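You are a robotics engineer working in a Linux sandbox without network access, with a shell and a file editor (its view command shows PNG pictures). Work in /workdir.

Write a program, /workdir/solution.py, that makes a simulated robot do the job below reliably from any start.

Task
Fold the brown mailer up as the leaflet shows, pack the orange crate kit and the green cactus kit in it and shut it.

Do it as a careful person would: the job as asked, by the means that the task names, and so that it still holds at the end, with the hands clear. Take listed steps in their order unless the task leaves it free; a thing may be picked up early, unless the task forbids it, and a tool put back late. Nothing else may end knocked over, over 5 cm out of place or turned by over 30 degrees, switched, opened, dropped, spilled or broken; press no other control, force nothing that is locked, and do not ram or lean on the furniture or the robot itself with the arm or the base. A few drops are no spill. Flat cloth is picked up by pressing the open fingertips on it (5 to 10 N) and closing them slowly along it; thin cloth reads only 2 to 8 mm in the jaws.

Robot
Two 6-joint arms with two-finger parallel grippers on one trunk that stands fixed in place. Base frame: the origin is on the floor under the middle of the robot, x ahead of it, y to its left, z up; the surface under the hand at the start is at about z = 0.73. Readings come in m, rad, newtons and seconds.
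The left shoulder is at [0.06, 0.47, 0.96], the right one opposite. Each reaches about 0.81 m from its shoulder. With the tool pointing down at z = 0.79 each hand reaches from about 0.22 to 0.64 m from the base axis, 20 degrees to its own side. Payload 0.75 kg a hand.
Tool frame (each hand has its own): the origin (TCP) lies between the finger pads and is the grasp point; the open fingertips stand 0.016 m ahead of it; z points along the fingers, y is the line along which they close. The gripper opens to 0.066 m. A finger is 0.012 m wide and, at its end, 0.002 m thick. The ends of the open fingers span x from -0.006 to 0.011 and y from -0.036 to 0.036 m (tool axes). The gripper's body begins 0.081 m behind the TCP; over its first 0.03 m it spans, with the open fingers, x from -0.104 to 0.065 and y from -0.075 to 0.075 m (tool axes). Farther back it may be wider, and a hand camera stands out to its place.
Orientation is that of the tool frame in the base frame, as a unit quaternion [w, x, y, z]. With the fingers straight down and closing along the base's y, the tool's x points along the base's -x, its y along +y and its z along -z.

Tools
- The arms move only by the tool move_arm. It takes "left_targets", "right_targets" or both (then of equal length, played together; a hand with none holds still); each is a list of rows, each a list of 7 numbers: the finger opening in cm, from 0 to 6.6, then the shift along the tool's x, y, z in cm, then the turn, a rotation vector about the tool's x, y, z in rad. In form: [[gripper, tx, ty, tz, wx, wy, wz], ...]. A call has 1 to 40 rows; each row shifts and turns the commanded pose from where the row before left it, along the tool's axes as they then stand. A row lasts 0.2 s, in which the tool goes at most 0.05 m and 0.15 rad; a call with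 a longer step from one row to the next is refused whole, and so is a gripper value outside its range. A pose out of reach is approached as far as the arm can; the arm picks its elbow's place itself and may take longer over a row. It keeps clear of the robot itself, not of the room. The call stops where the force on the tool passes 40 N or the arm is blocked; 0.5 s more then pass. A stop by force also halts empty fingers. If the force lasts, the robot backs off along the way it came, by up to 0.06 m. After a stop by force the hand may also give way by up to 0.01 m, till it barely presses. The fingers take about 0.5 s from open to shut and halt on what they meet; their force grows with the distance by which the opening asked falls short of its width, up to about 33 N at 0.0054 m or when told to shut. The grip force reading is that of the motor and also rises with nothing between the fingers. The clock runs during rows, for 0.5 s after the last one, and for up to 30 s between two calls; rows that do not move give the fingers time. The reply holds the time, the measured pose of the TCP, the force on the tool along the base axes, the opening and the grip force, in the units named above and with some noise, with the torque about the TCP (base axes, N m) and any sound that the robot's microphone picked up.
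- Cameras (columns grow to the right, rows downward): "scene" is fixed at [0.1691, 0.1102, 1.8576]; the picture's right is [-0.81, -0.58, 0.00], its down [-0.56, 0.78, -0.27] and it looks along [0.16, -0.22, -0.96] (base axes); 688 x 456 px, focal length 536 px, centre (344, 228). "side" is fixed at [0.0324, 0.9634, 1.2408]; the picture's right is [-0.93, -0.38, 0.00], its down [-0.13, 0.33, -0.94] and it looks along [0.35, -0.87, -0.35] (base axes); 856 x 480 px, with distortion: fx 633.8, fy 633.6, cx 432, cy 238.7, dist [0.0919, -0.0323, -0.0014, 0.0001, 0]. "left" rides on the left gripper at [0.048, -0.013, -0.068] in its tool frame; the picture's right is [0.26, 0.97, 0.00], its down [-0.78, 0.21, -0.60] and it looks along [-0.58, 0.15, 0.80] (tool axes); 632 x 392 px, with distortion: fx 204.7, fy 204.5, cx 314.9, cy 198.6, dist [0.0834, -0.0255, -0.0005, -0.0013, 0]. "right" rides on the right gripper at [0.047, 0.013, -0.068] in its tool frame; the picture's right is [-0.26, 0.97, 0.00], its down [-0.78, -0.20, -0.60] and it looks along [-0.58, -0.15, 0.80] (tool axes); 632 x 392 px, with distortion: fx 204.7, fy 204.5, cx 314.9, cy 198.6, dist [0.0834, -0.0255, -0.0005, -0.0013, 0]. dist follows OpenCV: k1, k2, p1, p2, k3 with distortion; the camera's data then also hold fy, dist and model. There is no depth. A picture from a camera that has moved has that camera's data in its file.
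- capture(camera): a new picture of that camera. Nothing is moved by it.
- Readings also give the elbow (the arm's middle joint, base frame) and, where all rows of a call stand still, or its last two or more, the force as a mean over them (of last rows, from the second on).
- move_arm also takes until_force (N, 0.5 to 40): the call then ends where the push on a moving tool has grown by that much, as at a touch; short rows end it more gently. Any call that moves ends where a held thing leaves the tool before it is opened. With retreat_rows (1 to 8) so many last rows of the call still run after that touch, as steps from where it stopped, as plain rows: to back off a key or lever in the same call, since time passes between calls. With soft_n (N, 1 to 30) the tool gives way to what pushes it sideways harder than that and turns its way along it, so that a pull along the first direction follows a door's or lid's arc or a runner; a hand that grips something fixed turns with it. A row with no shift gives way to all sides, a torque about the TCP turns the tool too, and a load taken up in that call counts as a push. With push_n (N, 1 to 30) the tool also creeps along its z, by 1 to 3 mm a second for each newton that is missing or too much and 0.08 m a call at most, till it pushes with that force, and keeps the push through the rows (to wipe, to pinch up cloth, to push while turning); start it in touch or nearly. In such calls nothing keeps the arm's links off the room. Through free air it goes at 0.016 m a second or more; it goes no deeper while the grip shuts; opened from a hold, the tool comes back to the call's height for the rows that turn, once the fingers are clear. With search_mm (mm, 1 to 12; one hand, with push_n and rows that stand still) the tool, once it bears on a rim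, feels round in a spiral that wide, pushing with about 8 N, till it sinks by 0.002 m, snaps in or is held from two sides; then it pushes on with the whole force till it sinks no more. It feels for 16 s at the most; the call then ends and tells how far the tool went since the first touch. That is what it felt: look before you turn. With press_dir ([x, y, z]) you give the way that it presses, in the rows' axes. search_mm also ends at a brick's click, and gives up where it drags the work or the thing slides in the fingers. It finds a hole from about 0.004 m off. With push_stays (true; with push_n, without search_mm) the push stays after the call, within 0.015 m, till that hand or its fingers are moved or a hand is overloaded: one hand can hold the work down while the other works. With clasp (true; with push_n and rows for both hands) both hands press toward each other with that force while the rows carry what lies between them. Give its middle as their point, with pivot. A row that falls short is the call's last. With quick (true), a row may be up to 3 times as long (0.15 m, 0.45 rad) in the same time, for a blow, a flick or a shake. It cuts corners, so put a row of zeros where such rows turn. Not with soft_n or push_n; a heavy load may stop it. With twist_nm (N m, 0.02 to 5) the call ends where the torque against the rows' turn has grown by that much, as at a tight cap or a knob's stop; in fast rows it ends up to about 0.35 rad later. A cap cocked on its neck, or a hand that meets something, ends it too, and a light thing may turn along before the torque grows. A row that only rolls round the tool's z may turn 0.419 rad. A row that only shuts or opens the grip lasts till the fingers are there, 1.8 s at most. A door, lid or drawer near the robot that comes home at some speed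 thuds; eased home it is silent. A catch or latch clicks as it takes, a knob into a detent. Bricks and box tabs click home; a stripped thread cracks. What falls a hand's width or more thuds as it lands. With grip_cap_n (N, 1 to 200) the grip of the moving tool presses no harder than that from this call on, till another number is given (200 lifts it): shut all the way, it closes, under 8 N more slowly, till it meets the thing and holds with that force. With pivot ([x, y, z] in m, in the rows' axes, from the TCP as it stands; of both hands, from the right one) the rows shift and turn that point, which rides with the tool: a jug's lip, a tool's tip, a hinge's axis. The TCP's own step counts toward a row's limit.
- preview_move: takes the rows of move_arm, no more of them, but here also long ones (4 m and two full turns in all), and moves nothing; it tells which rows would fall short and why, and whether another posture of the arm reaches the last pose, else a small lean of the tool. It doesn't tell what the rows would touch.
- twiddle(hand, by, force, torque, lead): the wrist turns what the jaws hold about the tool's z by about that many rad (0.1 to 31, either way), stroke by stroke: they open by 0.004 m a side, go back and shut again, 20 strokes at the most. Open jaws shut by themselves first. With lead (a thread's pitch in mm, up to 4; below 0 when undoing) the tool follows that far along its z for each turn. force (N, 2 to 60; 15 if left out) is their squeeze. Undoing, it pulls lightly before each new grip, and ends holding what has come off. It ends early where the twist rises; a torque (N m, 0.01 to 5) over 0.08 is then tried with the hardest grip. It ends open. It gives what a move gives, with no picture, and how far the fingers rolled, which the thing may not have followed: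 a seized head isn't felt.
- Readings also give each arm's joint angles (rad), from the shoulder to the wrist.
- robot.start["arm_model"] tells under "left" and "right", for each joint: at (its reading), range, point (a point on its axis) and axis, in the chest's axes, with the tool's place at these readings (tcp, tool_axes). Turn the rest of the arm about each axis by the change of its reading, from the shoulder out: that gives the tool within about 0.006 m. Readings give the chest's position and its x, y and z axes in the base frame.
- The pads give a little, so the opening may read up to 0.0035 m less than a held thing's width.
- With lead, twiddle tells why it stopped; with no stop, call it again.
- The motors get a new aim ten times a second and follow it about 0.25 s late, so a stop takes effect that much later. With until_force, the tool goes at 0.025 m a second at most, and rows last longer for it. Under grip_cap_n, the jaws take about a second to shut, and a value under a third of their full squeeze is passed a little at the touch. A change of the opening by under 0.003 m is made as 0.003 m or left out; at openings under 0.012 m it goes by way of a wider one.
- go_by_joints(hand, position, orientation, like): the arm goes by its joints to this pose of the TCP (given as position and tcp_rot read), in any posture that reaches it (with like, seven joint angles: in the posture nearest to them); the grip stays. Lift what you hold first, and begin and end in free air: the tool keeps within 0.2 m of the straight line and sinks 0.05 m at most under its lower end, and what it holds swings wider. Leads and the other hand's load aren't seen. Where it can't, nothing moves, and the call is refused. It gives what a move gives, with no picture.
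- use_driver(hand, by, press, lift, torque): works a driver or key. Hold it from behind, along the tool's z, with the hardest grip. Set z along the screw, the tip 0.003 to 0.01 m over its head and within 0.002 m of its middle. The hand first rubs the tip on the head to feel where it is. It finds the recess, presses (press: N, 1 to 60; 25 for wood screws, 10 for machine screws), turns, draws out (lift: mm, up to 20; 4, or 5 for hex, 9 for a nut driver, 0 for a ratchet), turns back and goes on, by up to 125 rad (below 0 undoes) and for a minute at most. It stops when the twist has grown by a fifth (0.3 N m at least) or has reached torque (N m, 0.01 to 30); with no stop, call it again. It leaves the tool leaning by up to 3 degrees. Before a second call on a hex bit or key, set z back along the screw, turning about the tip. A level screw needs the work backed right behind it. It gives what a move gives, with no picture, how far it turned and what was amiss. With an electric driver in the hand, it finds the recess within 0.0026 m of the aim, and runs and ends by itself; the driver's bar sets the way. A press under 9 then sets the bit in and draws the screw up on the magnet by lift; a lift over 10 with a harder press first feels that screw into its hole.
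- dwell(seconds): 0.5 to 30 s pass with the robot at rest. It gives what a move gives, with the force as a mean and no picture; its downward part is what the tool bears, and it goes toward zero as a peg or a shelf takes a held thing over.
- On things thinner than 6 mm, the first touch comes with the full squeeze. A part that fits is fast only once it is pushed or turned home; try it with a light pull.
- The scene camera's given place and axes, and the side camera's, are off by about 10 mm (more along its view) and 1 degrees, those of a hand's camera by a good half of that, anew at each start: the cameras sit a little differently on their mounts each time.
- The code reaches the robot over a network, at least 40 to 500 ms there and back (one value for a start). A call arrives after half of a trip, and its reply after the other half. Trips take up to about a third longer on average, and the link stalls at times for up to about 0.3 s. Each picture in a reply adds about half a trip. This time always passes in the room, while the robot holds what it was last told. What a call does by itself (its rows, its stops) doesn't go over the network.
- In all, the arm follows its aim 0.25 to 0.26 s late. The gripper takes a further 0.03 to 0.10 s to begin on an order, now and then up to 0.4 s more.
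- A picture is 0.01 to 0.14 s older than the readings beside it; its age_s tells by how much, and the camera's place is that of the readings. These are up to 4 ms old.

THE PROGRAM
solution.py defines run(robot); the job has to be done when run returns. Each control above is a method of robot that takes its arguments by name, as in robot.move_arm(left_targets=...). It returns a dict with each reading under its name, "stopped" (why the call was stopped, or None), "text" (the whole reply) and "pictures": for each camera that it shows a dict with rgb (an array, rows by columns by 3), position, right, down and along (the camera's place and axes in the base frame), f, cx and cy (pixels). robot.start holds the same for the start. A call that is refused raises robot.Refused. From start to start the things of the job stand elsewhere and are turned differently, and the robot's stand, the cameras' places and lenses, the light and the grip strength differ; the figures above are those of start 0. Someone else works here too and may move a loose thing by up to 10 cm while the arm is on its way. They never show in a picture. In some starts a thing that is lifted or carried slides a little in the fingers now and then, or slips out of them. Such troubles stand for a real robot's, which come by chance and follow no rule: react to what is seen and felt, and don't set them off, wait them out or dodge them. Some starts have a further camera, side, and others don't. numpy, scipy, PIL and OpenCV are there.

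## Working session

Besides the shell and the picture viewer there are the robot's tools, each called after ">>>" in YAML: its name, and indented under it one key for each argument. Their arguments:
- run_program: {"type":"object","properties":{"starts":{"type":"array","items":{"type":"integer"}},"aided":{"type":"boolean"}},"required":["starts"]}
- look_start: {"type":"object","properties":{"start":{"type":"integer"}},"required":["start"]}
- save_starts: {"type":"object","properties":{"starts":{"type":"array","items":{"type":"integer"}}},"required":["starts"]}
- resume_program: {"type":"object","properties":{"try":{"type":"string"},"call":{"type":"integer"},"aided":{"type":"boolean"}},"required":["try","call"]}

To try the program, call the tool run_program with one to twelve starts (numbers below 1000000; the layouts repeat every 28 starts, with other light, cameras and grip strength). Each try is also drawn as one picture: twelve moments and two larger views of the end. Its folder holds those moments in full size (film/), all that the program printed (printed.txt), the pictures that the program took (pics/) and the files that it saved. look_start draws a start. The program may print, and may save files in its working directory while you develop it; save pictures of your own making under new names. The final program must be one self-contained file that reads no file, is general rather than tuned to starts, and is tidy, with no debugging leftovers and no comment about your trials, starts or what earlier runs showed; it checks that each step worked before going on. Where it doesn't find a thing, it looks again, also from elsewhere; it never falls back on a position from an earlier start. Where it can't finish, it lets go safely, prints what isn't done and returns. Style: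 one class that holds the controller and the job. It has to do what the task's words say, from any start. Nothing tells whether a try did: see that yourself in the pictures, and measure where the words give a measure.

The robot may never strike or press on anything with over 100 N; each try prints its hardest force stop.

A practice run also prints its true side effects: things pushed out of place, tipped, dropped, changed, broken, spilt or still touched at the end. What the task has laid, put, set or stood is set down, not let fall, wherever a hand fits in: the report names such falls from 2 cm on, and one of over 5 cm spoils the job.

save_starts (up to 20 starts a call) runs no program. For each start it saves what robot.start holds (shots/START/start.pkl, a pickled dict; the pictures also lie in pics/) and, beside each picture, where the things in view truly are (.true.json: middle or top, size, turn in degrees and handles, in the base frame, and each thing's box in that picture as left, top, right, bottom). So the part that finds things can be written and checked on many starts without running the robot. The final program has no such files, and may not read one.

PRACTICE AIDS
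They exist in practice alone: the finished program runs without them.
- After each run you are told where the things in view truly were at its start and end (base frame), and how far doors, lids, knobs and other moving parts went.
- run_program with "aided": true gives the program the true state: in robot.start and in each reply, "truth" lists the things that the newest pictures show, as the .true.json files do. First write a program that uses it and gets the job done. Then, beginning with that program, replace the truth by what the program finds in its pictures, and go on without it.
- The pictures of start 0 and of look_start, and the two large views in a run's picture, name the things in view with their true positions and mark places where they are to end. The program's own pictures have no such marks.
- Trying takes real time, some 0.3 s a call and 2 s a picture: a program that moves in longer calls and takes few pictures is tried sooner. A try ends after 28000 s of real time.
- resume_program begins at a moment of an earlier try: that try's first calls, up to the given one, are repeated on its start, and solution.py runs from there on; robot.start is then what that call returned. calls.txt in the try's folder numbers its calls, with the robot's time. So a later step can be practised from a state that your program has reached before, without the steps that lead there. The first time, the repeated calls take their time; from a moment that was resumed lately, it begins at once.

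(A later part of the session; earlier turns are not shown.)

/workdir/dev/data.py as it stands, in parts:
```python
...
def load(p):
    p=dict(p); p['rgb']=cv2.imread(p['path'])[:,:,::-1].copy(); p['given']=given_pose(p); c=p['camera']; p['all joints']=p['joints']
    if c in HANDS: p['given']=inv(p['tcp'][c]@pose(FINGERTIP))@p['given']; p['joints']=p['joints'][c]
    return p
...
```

View /workdir/tmp/a.png

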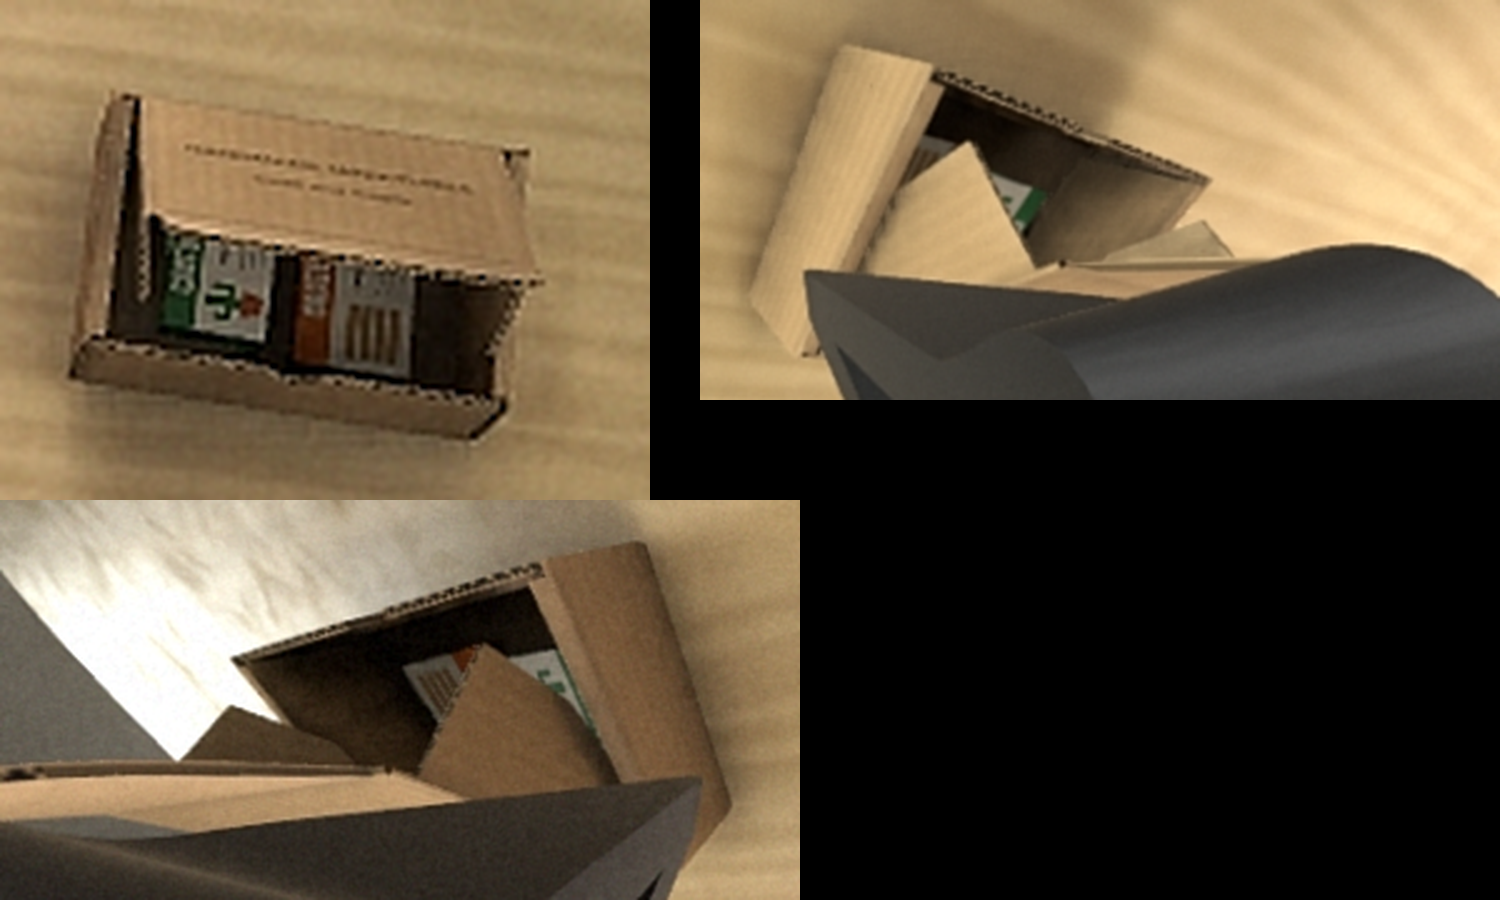

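```bash
cd /workdir; sed -n 1,140p dev/run.py; python3 - <<'E'
import pickle,sys
import numpy as np
for s in (201,):
    rep,pics=pickle.load(open(f'runs/112_start{s}/log.pkl','rb'))
    for r in rep[-16:]:
        t=r.get('truth')
        print(r['ncall'],r['where'], len(t) if t else None)
    for x in rep[-1]['truth']:
        if 'mailer' in str(x.get('name')): print(x)
E
```

```text
"""development harness: logging, checkpoints, and stand-ins for sight that use the truth"""
import pickle,os,glob,time,traceback
from core import *
import core
cv2.setNumThreads(1)
np.set_printoptions(precision=1,suppress=True,linewidth=170)
LONG={'front':'front wall','back':'back wall','lid':'lid','tuck':'tuck flap'}
for h in HANDS: LONG.update({f'{h} outer':f'{h} outer wall',f'{h} top':f'{h} wall top',f'{h} inner':f'{h} inner wall',f'{h} wing':f'{h} lid wing',f'{h} front ear':f'{h} front ear',f'{h} back ear':f'{h} back ear'})
SHORT={n:(''.join(w[0] for w in n.split()) if ' ' in n else {'front':'F','back':'B','lid':'L','tuck':'T'}[n]) for n in LONG}
KITNAME={'orange':'orange crate kit','green':'green cactus kit'}
class Spy:
    def __init__(s,robot,dev): s._r=robot; s._d=dev; s.start=robot.start; s.Refused=robot.Refused
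    def __getattr__(s,n):
        f=getattr(s._r,n)
        def g(**k):
            r=f(**k); s._d.spy(n,k,r); return r
        return g
class Logged(Packer):
    SKIP=('robot','out','log','pics','readings','truth','seen','fresh','t0')
    def __init__(s,robot):
        s.out=open('log.txt','w'); s.truth={}; s.seen={}; s.fresh={}; s.log=[]; s.pics=[]; s.ncall=0; s.nlook=0; s.step=0; s.names=None; s.t0=time.time()
        s.spy('start',{},robot.start); Packer.__init__(s,Spy(robot,s))
    def p(s,*a): print(*a,file=s.out,flush=True)
    def spy(s,n,k,r):
        if n!='start': s.ncall+=1
        if 'truth' in r:
            s.seen={t['name'].replace('brown mailer ',''):t for t in r['truth']}; s.truth.update(s.seen); s.fresh.update(s.seen)
        if r.get('stopped'): s.p('   STOPPED',s.where(),r['stopped'][:90])
        for l in r.get('text','').split('\n'):
            if n!='start' and any(w in l for w in('sound','heard','short','click','thud')): s.p('   TEXT',s.where(),l[:330])
        if n=='capture':
            c=k['camera']; p=r['pictures'][c]; name=f'p{len(s.pics):03d}_{c}.png'; cv2.imwrite(name,p['rgb'][:,:,::-1])
            s.pics.append({a:b for a,b in p.items() if a!='rgb'}|dict(file=name,camera=c,look=s.nlook,step=s.step,names=s.names,where=s.where(),truth=dict(s.seen),joints={h:s.joints[h].copy() for h in HANDS},state=s.state.copy(),spread=s.spread.copy(),fold=dict(s.fold),latched=set(s.latched),flat=set(s.flat),last_seen=dict(s.last_seen),unsure=s.unsure,gauge=getattr(s,'gauge',np.zeros(3)),tcp={h:s.read_tcp(h) for h in HANDS},gaps={h:s.readings[h+'_finger_gap'] for h in HANDS},shoulder=s.shoulder,ncall=s.ncall))
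        else: s.log.append({a:b for a,b in r.items() if a not in('pictures','arm_model')}|dict(call=n,args=k,ncall=s.ncall,where=s.where(),aim=dict(getattr(s,'aim',{})),goal=dict(getattr(s,'goal',{})),state=getattr(s,'state',np.zeros(1)).copy()))
    def where(s):
        st=[f for f in traceback.extract_stack() if f.filename.endswith('core.py') and f.name not in('move','play','attempt','capture','fly','look','view','<listcomp>')]
        return '>'.join(f'{f.name}' for f in st[-2:])+(f':{st[-1].lineno}' if st else '')
    def save(s): pickle.dump((s.log,s.pics),open('log.pkl','wb'))
    def angles(s,T): return ' '.join(f"{SHORT[n]}={T[l]['now']:.0f}" for n,l in LONG.items() if l in T and abs(T[l]['now'])>2.5)
    def q(s,tag='',T=None):
        m=s.truth.get('brown mailer')
        s.p(f"{s.ncall} {s.readings['clock']:.0f}s",tag,'|',*(['%.0f,%.0f,%.0f'%(m['centre'][0]*1000,m['centre'][1]*1000,m['yaw'])+(f" tilt{m['tilt']}" if m['tilt'] else ''),s.angles(T or s.seen)] if m else ['%.0f,%.0f,%.0f'%tuple(s.state[-3:]*[1e3,1e3,57.3]),' '.join(f'{SHORT[n]}={s.fold[n]:.0f}' for n in LONG if abs(s.fold[n])>2.5)]))
    def err(s,h):
        T=s.tip(h);G=s.goal[h][0]; e=s.mailer()[:3,:3].T@(T-G)[:3,3]*1000; return f"{h[0]}e{e[0]:.0f},{e[1]:.0f},{e[2]:.0f} g{s.readings[h+'_finger_gap']*1000:.1f}"
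    def tab(s):
        o=''
        for h in HANDS:
            a=[s.truth.get(LONG[f'{h} {n}'],{}).get('now',0) for n in('outer','top','inner')]
            if sum(a)>235 and h not in s.latched:
                p=np.array([88,1.5])+63*ray(a[0])+7*ray(a[0]+a[1])+64.5*ray(sum(a)); o+=f' [o{a[0]:.1f} t{a[1]:.1f} tab {p[0]:.1f},{p[1]:.1f}]'
        return o+(' CLICK' if 'click' in s.heard else '')
    def probe(s,tag): s.mark(); s.q(f"  {tag} {s.err('left')} {s.err('right')}"+s.tab())
    def mark(s):
        pickle.dump({k:v for k,v in s.__dict__.items() if k not in s.SKIP}|{'truth':s.truth},open(f'ck_{s.step:02d}_{s.readings["clock"]:.1f}.pkl','wb'))
    def resume(s):
        c=s.readings['clock']
        if c>0:
            n=os.getcwd().split('start')[-1].split('_')[0]
            f=min(sorted(glob.glob(f'/workdir/runs/*_start{n}/ck_*_*.pkl'))[::-1],key=lambda f:abs(float(f[:-4].split('_')[-1])-c))
            t=s.truth; s.__dict__.update(pickle.load(open(f,'rb'))); s.truth.update(t); s.note(s.readings); s.p('resumed',f,c)
    def main(s,until=99,skip=()):
        try:
            s.resume()
            for i,(what,*step) in enumerate(s.steps()):
                if i<s.step or i in skip: continue
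                if i>until: break
                s.step=i; s.note(s.robot.dwell(seconds=.5)); s.mark(); s.p(f'== {i} {what} (call {s.ncall}, {s.readings["clock"]:.0f}s, real {time.time()-s.t0:.0f}s cpu {time.process_time():.0f}s)')
                s.attempt(what,*step); s.save()
            s.step=i; s.note(s.robot.dwell(seconds=.5)); s.mark(); s.p(f'== END (call {s.ncall}, {s.readings["clock"]:.0f}s, real {time.time()-s.t0:.0f}s cpu {time.process_time():.0f}s)')
        except RuntimeError as e: s.p('GAVE UP',e)
        except Exception: s.p(traceback.format_exc()[-900:])
        finally: s.save()
    def true_place(s):
        m=s.truth['brown mailer']; return np.array([*m['centre'][:2],rad(m['yaw'])])
    def true_kit(s,name):
        t=s.truth[KITNAME[name]]; return pose([*t['centre'][:2],t['foot_top_z'][0]],turn(2,t['yaw']-90))
class Aided(Logged):
    """real sight; the truth is only logged"""
    gauge=np.zeros(3)
    def note_down(s,t): s.out.write('   '+t if len(t)<7 else '   '+t+'\n')
    def regauge(s): s.gauge=s.state[-3:]-s.true_place()
    def calibrate(s):
        ok=Packer.calibrate(s)
        if s.truth: s.regauge(); s.p('   gauge',s.gauge*[1000,1000,57.3])
        return ok
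    def look(s,*names):
        s.nlook+=1; s.names=names; s.fresh={}; before=s.state[-3:].copy()
        try: return Packer.look(s,*names)
        finally:
            s.names=None; e=s.state[-3:]-(s.true_place()+s.gauge if s.truth else before); e=np.r_[e[:2]*1000,np.degrees(wrap(e[2]))]
            bad=' '.join(f'{SHORT[n]}~{s.fold[n]:.0f}' for n,l in LONG.items() if (abs(s.fold[n]-s.fresh[l]['now'])>(2.5 if n in('front','back') else 7) if l in s.fresh else n in names))
            s.q(f'look{s.nlook} {s.where()} q{s.likeness:.2f}'+(f' E{e[0]:.0f},{e[1]:.0f},{e[2]:.0f}' if max(abs(e)*[1,1,2])>2.5 else '')+' '+bad,s.fresh)
    def kitlog(s,f,name,*a):
        s.nlook+=1; s.names=(name,); K=f(s,name,*a); s.names=None; t=s.truth.get(KITNAME[name])
        s.p('   '+f.__name__,name,(K[:2,3]*1000).round(),*(['err',(K[:2,3]-t['centre'][:2]-s.gauge[:2])*1000,'tilt',t['tilt']] if t else [])); return K
    def find_kit(s,*a): return s.kitlog(Packer.find_kit,*a)
    def locate_kit(s,*a): return s.kitlog(Packer.locate_kit,*a)
685 fold_wing:1953 16
686 fold_wing:1954 16
687 fold_wing:1955 16
688 fold_wing>stand_by:1109 16
692  16
693 shut_lid>tuck_in:1991 16
694 shut_lid>tuck_in:1992 16
695 shut_lid>tuck_in:1996 16
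696 shut_lid>tuck_in:1996 16
697 shut_lid>tuck_in:1996 16
698 shut_lid>tuck_in:1999 16
699 shut_lid>leave_rim:1935 16
700 shut_lid:2011 16
701 shut_lid>lift:1126 16
702 shut_lid>stand_by:1109 16
706  16
{'name': 'brown mailer', 'centre': [0.373, -0.01, 0.731], 'size': [0.176, 0.113, 0.003], 'yaw': -94.0, 'tilt': 0, 'foot_top_z': [0.73, 0.733]}
{'name': 'brown mailer inside', 'top': [0.377, -0.01, 0.733], 'size': [0.132, 0.086], 'yaw': -94.0}
{'name': 'brown mailer right lid wing', 'centre': [0.368, -0.086, 0.816], 'handles': [[0.345, -0.084, 0.808]], 'moves': 'turns', 'axis': [0.71, -0.05, -0.7], 'pivot': [0.386, -0.088, 0.832], 'now': 91.7, 'shut_open': [90.0, 0.0]}
{'name': 'brown mailer right wall top', 'centre': [0.368, -0.095, 0.795], 'moves': 'turns', 'axis': [-1.0, 0.06, 0.0], 'pivot': [0.368, -0.099, 0.795], 'now': 81.7, 'shut_open': [90.0, 0.0]}
{'name': 'brown mailer left lid wing', 'centre': [0.378, 0.063, 0.817], 'handles': [[0.354, 0.061, 0.809]], 'moves': 'turns', 'axis': [-0.71, 0.05, 0.7], 'pivot': [0.396, 0.066, 0.832], 'now': 98.8, 'shut_open': [90.0, 0.0]}
{'name': 'brown mailer left wall top', 'centre': [0.379, 0.075, 0.795], 'moves': 'turns', 'axis': [1.0, -0.06, 0.0], 'pivot': [0.379, 0.079, 0.795], 'now': 80.9, 'shut_open': [90.0, 0.0]}
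{'name': 'brown mailer right outer wall', 'centre': [0.368, -0.098, 0.763], 'moves': 'turns', 'axis': [-1.0, 0.06, 0.0], 'pivot': [0.368, -0.098, 0.731], 'now': 89.6, 'shut_open': [90.0, 0.0]}
{'name': 'brown mailer right inner wall', 'centre': [0.368, -0.091, 0.765], 'handles': [[0.368, -0.091, 0.741]], 'moves': 'turns', 'axis': [-1.0, 0.06, 0.0], 'pivot': [0.368, -0.092, 0.796], 'now': 97.6, 'shut_open': [90.0, 0.0]}
{'name': 'brown mailer right back ear', 'centre': [0.399, -0.097, 0.761], 'handles': [[0.38, -0.096, 0.757]], 'moves': 'turns', 'axis': [0.01, 0.0, -1.0], 'pivot': [0.424, -0.098, 0.764], 'now': 89.5, 'shut_open': [90.0, 0.0]}
{'name': 'brown mailer right front ear', 'centre': [0.336, -0.093, 0.762], 'handles': [[0.356, -0.094, 0.758]], 'moves': 'turns', 'axis': [-0.01, 0.0, 1.0], 'pivot': [0.311, -0.091, 0.764], 'now': 89.5, 'shut_open': [90.0, 0.0]}
{'name': 'brown mailer left outer wall', 'centre': [0.379, 0.078, 0.763], 'moves': 'turns', 'axis': [1.0, -0.06, 0.0], 'pivot': [0.379, 0.078, 0.731], 'now': 89.6, 'shut_open': [90.0, 0.0]}
{'name': 'brown mailer left inner wall', 'centre': [0.378, 0.071, 0.765], 'handles': [[0.378, 0.071, 0.741]], 'moves': 'turns', 'axis': [1.0, -0.06, 0.0], 'pivot': [0.379, 0.072, 0.796], 'now': 98.4, 'shut_open': [90.0, 0.0]}
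{'name': 'brown mailer left front ear', 'centre': [0.347, 0.077, 0.762], 'handles': [[0.367, 0.076, 0.758]], 'moves': 'turns', 'axis': [0.01, 0.0, -1.0], 'pivot': [0.322, 0.078, 0.764], 'now': 89.5, 'shut_open': [90.0, 0.0]}
{'name': 'brown mailer left back ear', 'centre': [0.41, 0.073, 0.761], 'handles': [[0.39, 0.074, 0.757]], 'moves': 'turns', 'axis': [-0.01, 0.0, 1.0], 'pivot': [0.435, 0.071, 0.764], 'now': 89.5, 'shut_open': [90.0, 0.0]}
```

```bash
cd /workdir; cat > tmp/lidseq.py <<'E'
import pickle,sys
import numpy as np
for s in sys.argv[2:]:
    rep,pics=pickle.load(open(f'runs/{sys.argv[1]}_start{s}/log.pkl','rb'))
    print('==',s)
    for r in rep:
        if 'shut_lid' not in r['where']: continue
        T={t['name'].replace('brown mailer ',''):t for t in r.get('truth',[])}
        w=T.get('right lid wing') or T.get('left lid wing')
        lid=90-np.degrees(np.arcsin(abs(w['axis'][2]))) if w else None
        print(r['ncall'],r['where'][9:],'lid %.0f'%lid if w else '', {k:T[k]['now'] for k in ('lid','tuck flap','back wall','front wall','left lid wing','right lid wing') if k in T},np.round(r['right_ft_force']),round(r['right_finger_gap']*1000),[l for l in r['text'].split('\n') if 'sound' in l or 'click' in l])
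E
python3 tmp/lidseq.py 112 201 205 197 207 210 221 | cut -c1-220
```

```text
== 201
693 tuck_in:1991 lid 8 {'lid': -7.0, 'tuck flap': 50.3, 'back wall': 89.6, 'front wall': 89.7, 'left lid wing': 98.9, 'right lid wing': 91.9} [-11.  -9.  -3.] 62 []
694 tuck_in:1992 lid 0 {'lid': -4.0, 'tuck flap': 49.8, 'back wall': 89.6, 'front wall': 89.7, 'left lid wing': 98.9, 'right lid wing': 91.9} [13. 10. -3.] 40 []
695 tuck_in:1996 lid 16 {'lid': 14.2, 'tuck flap': 41.6, 'back wall': 91.2, 'front wall': 89.7, 'left lid wing': 98.9, 'right lid wing': 91.9} [ 9.  7. -1.] 40 []
696 tuck_in:1996 lid 39 {'lid': 37.3, 'tuck flap': 21.2, 'front wall': 89.7, 'left lid wing': 98.9, 'right lid wing': 91.9} [3. 1. 9.] 40 []
697 tuck_in:1996 lid 71 {'lid': 70.6, 'tuck flap': -45.7, 'front wall': 89.7, 'left lid wing': 98.9, 'right lid wing': 91.9} [-8. -9.  9.] 39 []
698 tuck_in:1999 lid 68 {'lid': 66.6, 'tuck flap': -37.3, 'front wall': 89.7, 'left lid wing': 98.9, 'right lid wing': 91.9} [-1. -5.  5.] 66 []
699 leave_rim:1935 lid 68 {'lid': 67.2, 'tuck flap': -39.2, 'front wall': 89.7, 'left lid wing': 98.9, 'right lid wing': 91.9} [-2. -5.  7.] 66 []
700 2011 lid 90 {'lid': 88.9, 'tuck flap': -72.4, 'back wall': 91.2, 'front wall': 89.7, 'right lid wing': 91.8} [-2. -5.  9.] 66 []
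701 lift:1126 lid 49 {'lid': 48.5, 'tuck flap': -21.5, 'front wall': 89.7, 'left lid wing': 98.8, 'right lid wing': 91.8} [-0. -1. -6.] 66 []
702 stand_by:1109 lid 46 {'left lid wing': 98.8, 'right lid wing': 91.7} [ 5.  4. -2.] 40 []
== 205
705 tuck_in:1991 lid 0 {'lid': -5.0, 'tuck flap': 50.5, 'back wall': 89.4, 'front wall': 89.6, 'left lid wing': 91.2, 'right lid wing': 91.6} [-10.  -9.  -3.] 62 []
706 tuck_in:1992 lid 0 {'lid': 0.3, 'tuck flap': 124.6, 'back wall': 89.7, 'front wall': 89.6, 'left lid wing': 91.2, 'right lid wing': 91.6} [9. 7. 2.] 40 []
707 tuck_in:1996 lid 20 {'lid': 18.5, 'tuck flap': 119.2, 'back wall': 91.2, 'front wall': 89.6, 'left lid wing': 91.2, 'right lid wing': 91.6} [7. 6. 2.] 41 []
708 tuck_in:1996 lid 48 {'lid': 47.0, 'tuck flap': 119.4, 'front wall': 89.6, 'left lid wing': 91.2, 'right lid wing': 91.6} [-2.  1.  7.] 41 []
709 tuck_in:1996 lid 73 {'lid': 71.7, 'tuck flap': 124.3, 'front wall': 89.6, 'left lid wing': 91.2, 'right lid wing': 91.6} [-7. -5.  6.] 41 []
710 tuck_in:1999 lid 76 {'lid': 74.3, 'tuck flap': 101.5, 'front wall': 89.4, 'left lid wing': 91.2, 'right lid wing': 91.6} [-3. -5.  5.] 66 []
711 leave_rim:1935 lid 76 {'lid': 74.7, 'tuck flap': 101.4, 'front wall': 89.4, 'left lid wing': 91.2, 'right lid wing': 91.6} [-3. -4.  4.] 66 []
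712 2011 lid 88 {'lid': 91.2, 'tuck flap': 88.4, 'front wall': 89.2, 'right lid wing': 91.5} [-0. -0. 10.] 66 []
713 lift:1126 lid 88 {'lid': 91.2, 'tuck flap': 88.4, 'front wall': 89.2, 'left lid wing': 91.2, 'right lid wing': 91.5} [ 0. -0. -6.] 66 []
714 stand_by:1109 lid 88 {'left lid wing': 91.2, 'right lid wing': 91.5} [ 7.  5. -2.] 40 []
== 197
713 tuck_in:1991 lid 8 {'lid': -6.1, 'tuck flap': 49.6, 'back wall': 89.5, 'front wall': 89.6, 'left lid wing': 96.2, 'right lid wing': 96.5} [-10.  -9.  -2.] 61 []
714 tuck_in:1992 lid 0 {'lid': -1.2, 'tuck flap': 117.3, 'back wall': 89.4, 'front wall': 89.6, 'left lid wing': 95.3, 'right lid wing': 94.9} [10.  8.  1.] 40 []
715 tuck_in:1996 lid 20 {'lid': 17.9, 'tuck flap': 116.0, 'back wall': 91.2, 'front wall': 89.6, 'left lid wing': 95.3, 'right lid wing': 94.8} [8. 6. 2.] 40 []
716 tuck_in:1996 lid 46 {'lid': 45.2, 'tuck flap': 115.9, 'front wall': 89.7, 'left lid wing': 95.3, 'right lid wing': 94.8} [0. 1. 8.] 40 []
717 tuck_in:1996 lid 73 {'lid': 72.4, 'tuck flap': 116.1, 'front wall': 89.7, 'left lid wing': 95.3, 'right lid wing': 94.8} [-8. -5.  6.] 41 []
718 tuck_in:1999 lid 75 {'lid': 73.8, 'tuck flap': 101.9, 'front wall': 89.5, 'left lid wing': 95.3, 'right lid wing': 94.8} [-3. -4.  4.] 66 []
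719 leave_rim:1935 lid 75 {'lid': 74.0, 'tuck flap': 101.8, 'front wall': 89.5, 'left lid wing': 95.3, 'right lid wing': 94.8} [-3. -4.  4.] 66 []
720 2011 lid 88 {'lid': 91.2, 'tuck flap': 88.4, 'front wall': 89.2, 'right lid wing': 94.8} [-3. -4. 12.] 66 []
721 lift:1126 lid 88 {'lid': 91.2, 'tuck flap': 88.4, 'front wall': 89.2, 'left lid wing': 95.3, 'right lid wing': 94.8} [ 1.  0. -5.] 66 []
722 stand_by:1109 lid 88 {'left lid wing': 95.3, 'right lid wing': 94.8} [ 7.  5. -3.] 40 []
== 207
729 tuck_in:1991 lid 8 {'lid': -6.4, 'tuck flap': 49.4, 'back wall': 89.6, 'front wall': 89.7, 'left lid wing': 91.1, 'right lid wing': 90.3} [-12.  -9.  -3.] 62 []
730 tuck_in:1992 lid 0 {'lid': -1.3, 'tuck flap': 120.4, 'back wall': 89.8, 'front wall': 89.7, 'left lid wing': 91.1, 'right lid wing': 90.3} [11.  8.  2.] 40 []
731 tuck_in:1996 lid 18 {'lid': 16.8, 'tuck flap': 116.6, 'back wall': 91.2, 'front wall': 89.7, 'left lid wing': 91.1, 'right lid wing': 90.3} [9. 8. 2.] 40 []
732 tuck_in:1996 lid 49 {'lid': 47.2, 'tuck flap': 116.9, 'front wall': 89.7, 'left lid wing': 91.1, 'right lid wing': 90.3} [0. 2. 8.] 41 []
733 tuck_in:1996 lid 73 {'lid': 72.3, 'tuck flap': 121.1, 'front wall': 89.7, 'left lid wing': 91.1, 'right lid wing': 90.3} [-8. -6.  6.] 41 []
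734 tuck_in:1999 lid 78 {'lid': 77.0, 'tuck flap': 100.2, 'front wall': 89.7, 'left lid wing': 91.1, 'right lid wing': 90.3} [-4. -6.  4.] 66 []
735 leave_rim:1935 lid 78 {'lid': 77.1, 'tuck flap': 100.2, 'front wall': 89.7, 'left lid wing': 91.1, 'right lid wing': 90.3} [-4. -7.  4.] 66 []
736 2011 lid 84 {'lid': 83.0, 'tuck flap': 95.9, 'front wall': 89.7, 'left lid wing': 91.1, 'right lid wing': 90.2} [-5. -9. 20.] 66 []
737 lift:1126 lid 84 {'lid': 83.3, 'tuck flap': 95.5, 'front wall': 89.7, 'left lid wing': 91.1, 'right lid wing': 90.2} [ 1. -1. -5.] 66 []
738 stand_by:1109 lid 84 {'left lid wing': 91.1, 'right lid wing': 90.2} [ 8.  6. -2.] 40 []
742 hold_rim:1925 lid 84 {'lid': 83.3, 'tuck flap': 95.5, 'back wall': 90.2, 'front wall': 89.7, 'left lid wing': 91.1, 'right lid wing': 90.2} [ 5.  4. -2.] 40 []
746 hold_rim:1929 lid 84 {'lid': 83.6, 'tuck flap': 95.2, 'back wall': 90.2, 'front wall': 89.7, 'left lid wing': 104.2, 'right lid wing': 90.2} [ 4.  3. -2.] 40 []
747 tuck_in:1991 lid 84 {'lid': 84.0, 'tuck flap': 94.8, 'front wall': 89.6, 'left lid wing': 105.2, 'right lid wing': 90.2} [ -4. -16.  22.] 63 []
748 tuck_in:1992 lid 84 {'lid': 82.7, 'tuck flap': 102.1, 'front wall': 90.7, 'left lid wing': 91.2, 'right lid wing': 90.1} [ 4.  8. -1.] 41 []
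749 tuck_in:1996 lid 84 {'lid': 82.7, 'tuck flap': 96.9, 'front wall': 90.2, 'left lid wing': 91.2, 'right lid wing': 90.1} [ 3.  6. -3.] 41 []
750 tuck_in:1996 lid 84 {'lid': 82.7, 'tuck flap': 96.3, 'front wall': 90.1, 'left lid wing': 91.2, 'right lid wing': 90.1} [ 4.  7. -5.] 40 []
751 tuck_in:1996 lid 84 {'lid': 82.7, 'tuck flap': 96.3, 'front wall': 90.1, 'left lid wing': 91.2, 'right lid wing': 90.1} [ 2.  4. -6.] 40 []
752 tuck_in:1999 lid 84 {'lid': 82.7, 'tuck flap': 96.3, 'front wall': 90.1, 'left lid wing': 91.2, 'right lid wing': 90.1} [-6. -8.  3.] 66 []
753 leave_rim:1935 lid 84 {'lid': 82.7, 'tuck flap': 96.3, 'front wall': 90.1, 'left lid wing': 91.2, 'right lid wing': 90.1} [-3. -5.  3.] 66 []
754 2011 lid 84 {'lid': 85.8, 'tuck flap': 93.0, 'front wall': 90.1, 'left lid wing': 91.2, 'right lid wing': 90.1} [-7. -9. 22.] 66 []
755 lift:1126 lid 84 {'lid': 84.3, 'tuck flap': 94.5, 'front wall': 90.1, 'left lid wing': 91.2, 'right lid wing': 90.1} [ 1. -1. -6.] 66 []
756 stand_by:1109 lid 84 {'left lid wing': 91.2, 'right lid wing': 90.1} [ 7.  6. -1.] 40 []
760 hold_rim:1925 lid 84 {'lid': 84.3, 'tuck flap': 94.5, 'back wall': 89.2, 'front wall': 90.1, 'left lid wing': 91.2, 'right lid wing': 90.1} [ 5.  3. -2.] 40 []
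764 hold_rim:1929 lid 84 {'lid': 84.6, 'tuck flap': 94.3, 'back wall': 89.2, 'front wall': 90.1, 'left lid wing': 106.2, 'right lid wing': 90.1} [ 5.  3. -2.] 40 []
765 tuck_in:1991 lid 84 {'lid': 85.4, 'tuck flap': 93.4, 'front wall': 89.9, 'left lid wing': 108.1, 'right lid wing': 90.1} [ -6. -19.  25.] 62 []
766 tuck_in:1992 lid 84 {'lid': 83.3, 'tuck flap': 95.5, 'front wall': 88.7, 'left lid wing': 91.3, 'right lid wing': 90.1} [ 9. 11. -4.] 40 []
767 tuck_in:1996 lid 88 {'lid': 86.4, 'tuck flap': 93.1, 'front wall': 89.2, 'left lid wing': 91.3, 'right lid wing': 90.1} [ 4.  6. -4.] 40 []
768 tuck_in:1996 lid 88 {'lid': 86.4, 'tuck flap': 93.1, 'front wall': 89.2, 'left lid wing': 91.3, 'right lid wing': 90.1} [ 3.  5. -6.] 40 []
769 tuck_in:1996 lid 88 {'lid': 86.4, 'tuck flap': 93.1, 'front wall': 89.2, 'left lid wing': 91.3, 'right lid wing': 90.1} [-1. -1. -6.] 40 []
770 tuck_in:1999 lid 88 {'lid': 86.4, 'tuck flap': 93.1, 'front wall': 89.2, 'left lid wing': 91.3, 'right lid wing': 90.1} [-7. -6.  4.] 66 []
771 leave_rim:1935 lid 88 {'lid': 86.4, 'tuck flap': 93.1, 'front wall': 89.2, 'left lid wing': 91.3, 'right lid wing': 90.1} [-6. -6.  3.] 66 []
772 2011 lid 88 {'lid': 91.5, 'tuck flap': 88.1, 'front wall': 89.3, 'left lid wing': 91.3, 'right lid wing': 90.1} [-6. -7. 14.] 66 []
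773 lift:1126 lid 88 {'lid': 91.5, 'tuck flap': 88.1, 'front wall': 89.3, 'left lid wing': 91.3, 'right lid wing': 90.1} [-1.  0. -6.] 66 []
774 stand_by:1109 lid 88 {'left lid wing': 91.3, 'right lid wing': 90.1} [ 9.  5. -2.] 40 []
== 210
710 tuck_in:1991 lid 0 {'lid': -2.9, 'tuck flap': 49.8, 'back wall': 89.9, 'front wall': 89.6, 'left lid wing': 97.9, 'right lid wing': 91.6} [-11. -10.  -2.] 62 []
711 tuck_in:1992 lid 0 {'lid': 0.4, 'tuck flap': 115.6, 'back wall': 88.8, 'front wall': 89.6, 'left lid wing': 97.9, 'right lid wing': 91.6} [7. 5. 4.] 41 []
712 tuck_in:1996 lid 22 {'lid': 19.8, 'tuck flap': 115.6, 'back wall': 91.2, 'front wall': 89.6, 'left lid wing': 97.9, 'right lid wing': 91.6} [7. 6. 2.] 41 []
713 tuck_in:1996 lid 50 {'lid': 49.8, 'tuck flap': 115.6, 'front wall': 89.6, 'left lid wing': 97.9, 'right lid wing': 91.6} [-1.  2.  9.] 40 []
714 tuck_in:1996 lid 77 {'lid': 77.0, 'tuck flap': 114.8, 'front wall': 89.6, 'left lid wing': 98.1, 'right lid wing': 91.6} [-2. -2.  1.] 40 []
715 tuck_in:1996 lid 77 {'lid': 79.6, 'tuck flap': 114.8, 'front wall': 89.6, 'left lid wing': 97.9, 'right lid wing': 91.6} [-9. -9.  6.] 40 []
716 tuck_in:1999 lid 78 {'lid': 77.0, 'tuck flap': 100.1, 'front wall': 89.6, 'left lid wing': 97.9, 'right lid wing': 91.6} [-5. -7.  4.] 66 []
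717 leave_rim:1935 lid 78 {'lid': 77.2, 'tuck flap': 100.1, 'front wall': 89.6, 'left lid wing': 97.9, 'right lid wing': 91.6} [-4. -6.  4.] 66 []
718 2011 lid 88 {'lid': 91.2, 'tuck flap': 88.4, 'front wall': 89.2, 'right lid wing': 91.6} [-6. -7. 14.] 66 []
719 lift:1126 lid 88 {'lid': 91.2, 'tuck flap': 88.4, 'front wall': 89.2, 'left lid wing': 97.9, 'right lid wing': 91.6} [-2. -1. -5.] 66 []
720 stand_by:1109 lid 88 {'left lid wing': 97.9, 'right lid wing': 91.6} [ 6.  5. -3.] 40 []
== 221
932 tuck_in:1991 lid 0 {'lid': -4.0, 'tuck flap': 49.9, 'back wall': 89.7, 'front wall': 89.6, 'left lid wing': 91.4, 'right lid wing': 90.0} [-11. -10.  -3.] 62 []
933 tuck_in:1992 lid 0 {'lid': 0.3, 'tuck flap': 122.9, 'back wall': 89.5, 'front wall': 89.6, 'left lid wing': 91.4, 'right lid wing': 90.0} [8. 6. 1.] 40 []
934 tuck_in:1996 lid 20 {'lid': 18.8, 'tuck flap': 119.2, 'back wall': 91.2, 'front wall': 89.6, 'left lid wing': 91.4, 'right lid wing': 90.0} [7. 7. 2.] 41 []
935 tuck_in:1996 lid 48 {'lid': 46.9, 'tuck flap': 121.0, 'front wall': 89.6, 'left lid wing': 91.4, 'right lid wing': 90.0} [0. 2. 8.] 41 []
936 tuck_in:1996 lid 76 {'lid': 76.3, 'tuck flap': 119.1, 'front wall': 89.6, 'left lid wing': 92.5, 'right lid wing': 90.0} [-9. -6.  7.] 41 []
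937 tuck_in:1999 lid 79 {'lid': 78.0, 'tuck flap': 99.6, 'front wall': 89.6, 'left lid wing': 91.5, 'right lid wing': 90.0} [-3. -5.  4.] 66 []
938 leave_rim:1935 lid 79 {'lid': 78.1, 'tuck flap': 99.5, 'front wall': 89.6, 'left lid wing': 91.5, 'right lid wing': 90.0} [-0. -2.  4.] 66 []
939 2011 lid 88 {'lid': 91.2, 'tuck flap': 88.3, 'front wall': 89.2, 'right lid wing': 90.0} [-5. -7. 13.] 66 []
940 lift:1126 lid 88 {'lid': 91.3, 'tuck flap': 88.3, 'front wall': 89.2, 'left lid wing': 91.5, 'right lid wing': 90.0} [-0. -1. -5.] 66 []
941 stand_by:1109 lid 88 {'left lid wing': 91.5, 'right lid wing': 90.0} [ 8.  5. -3.] 40 []
```

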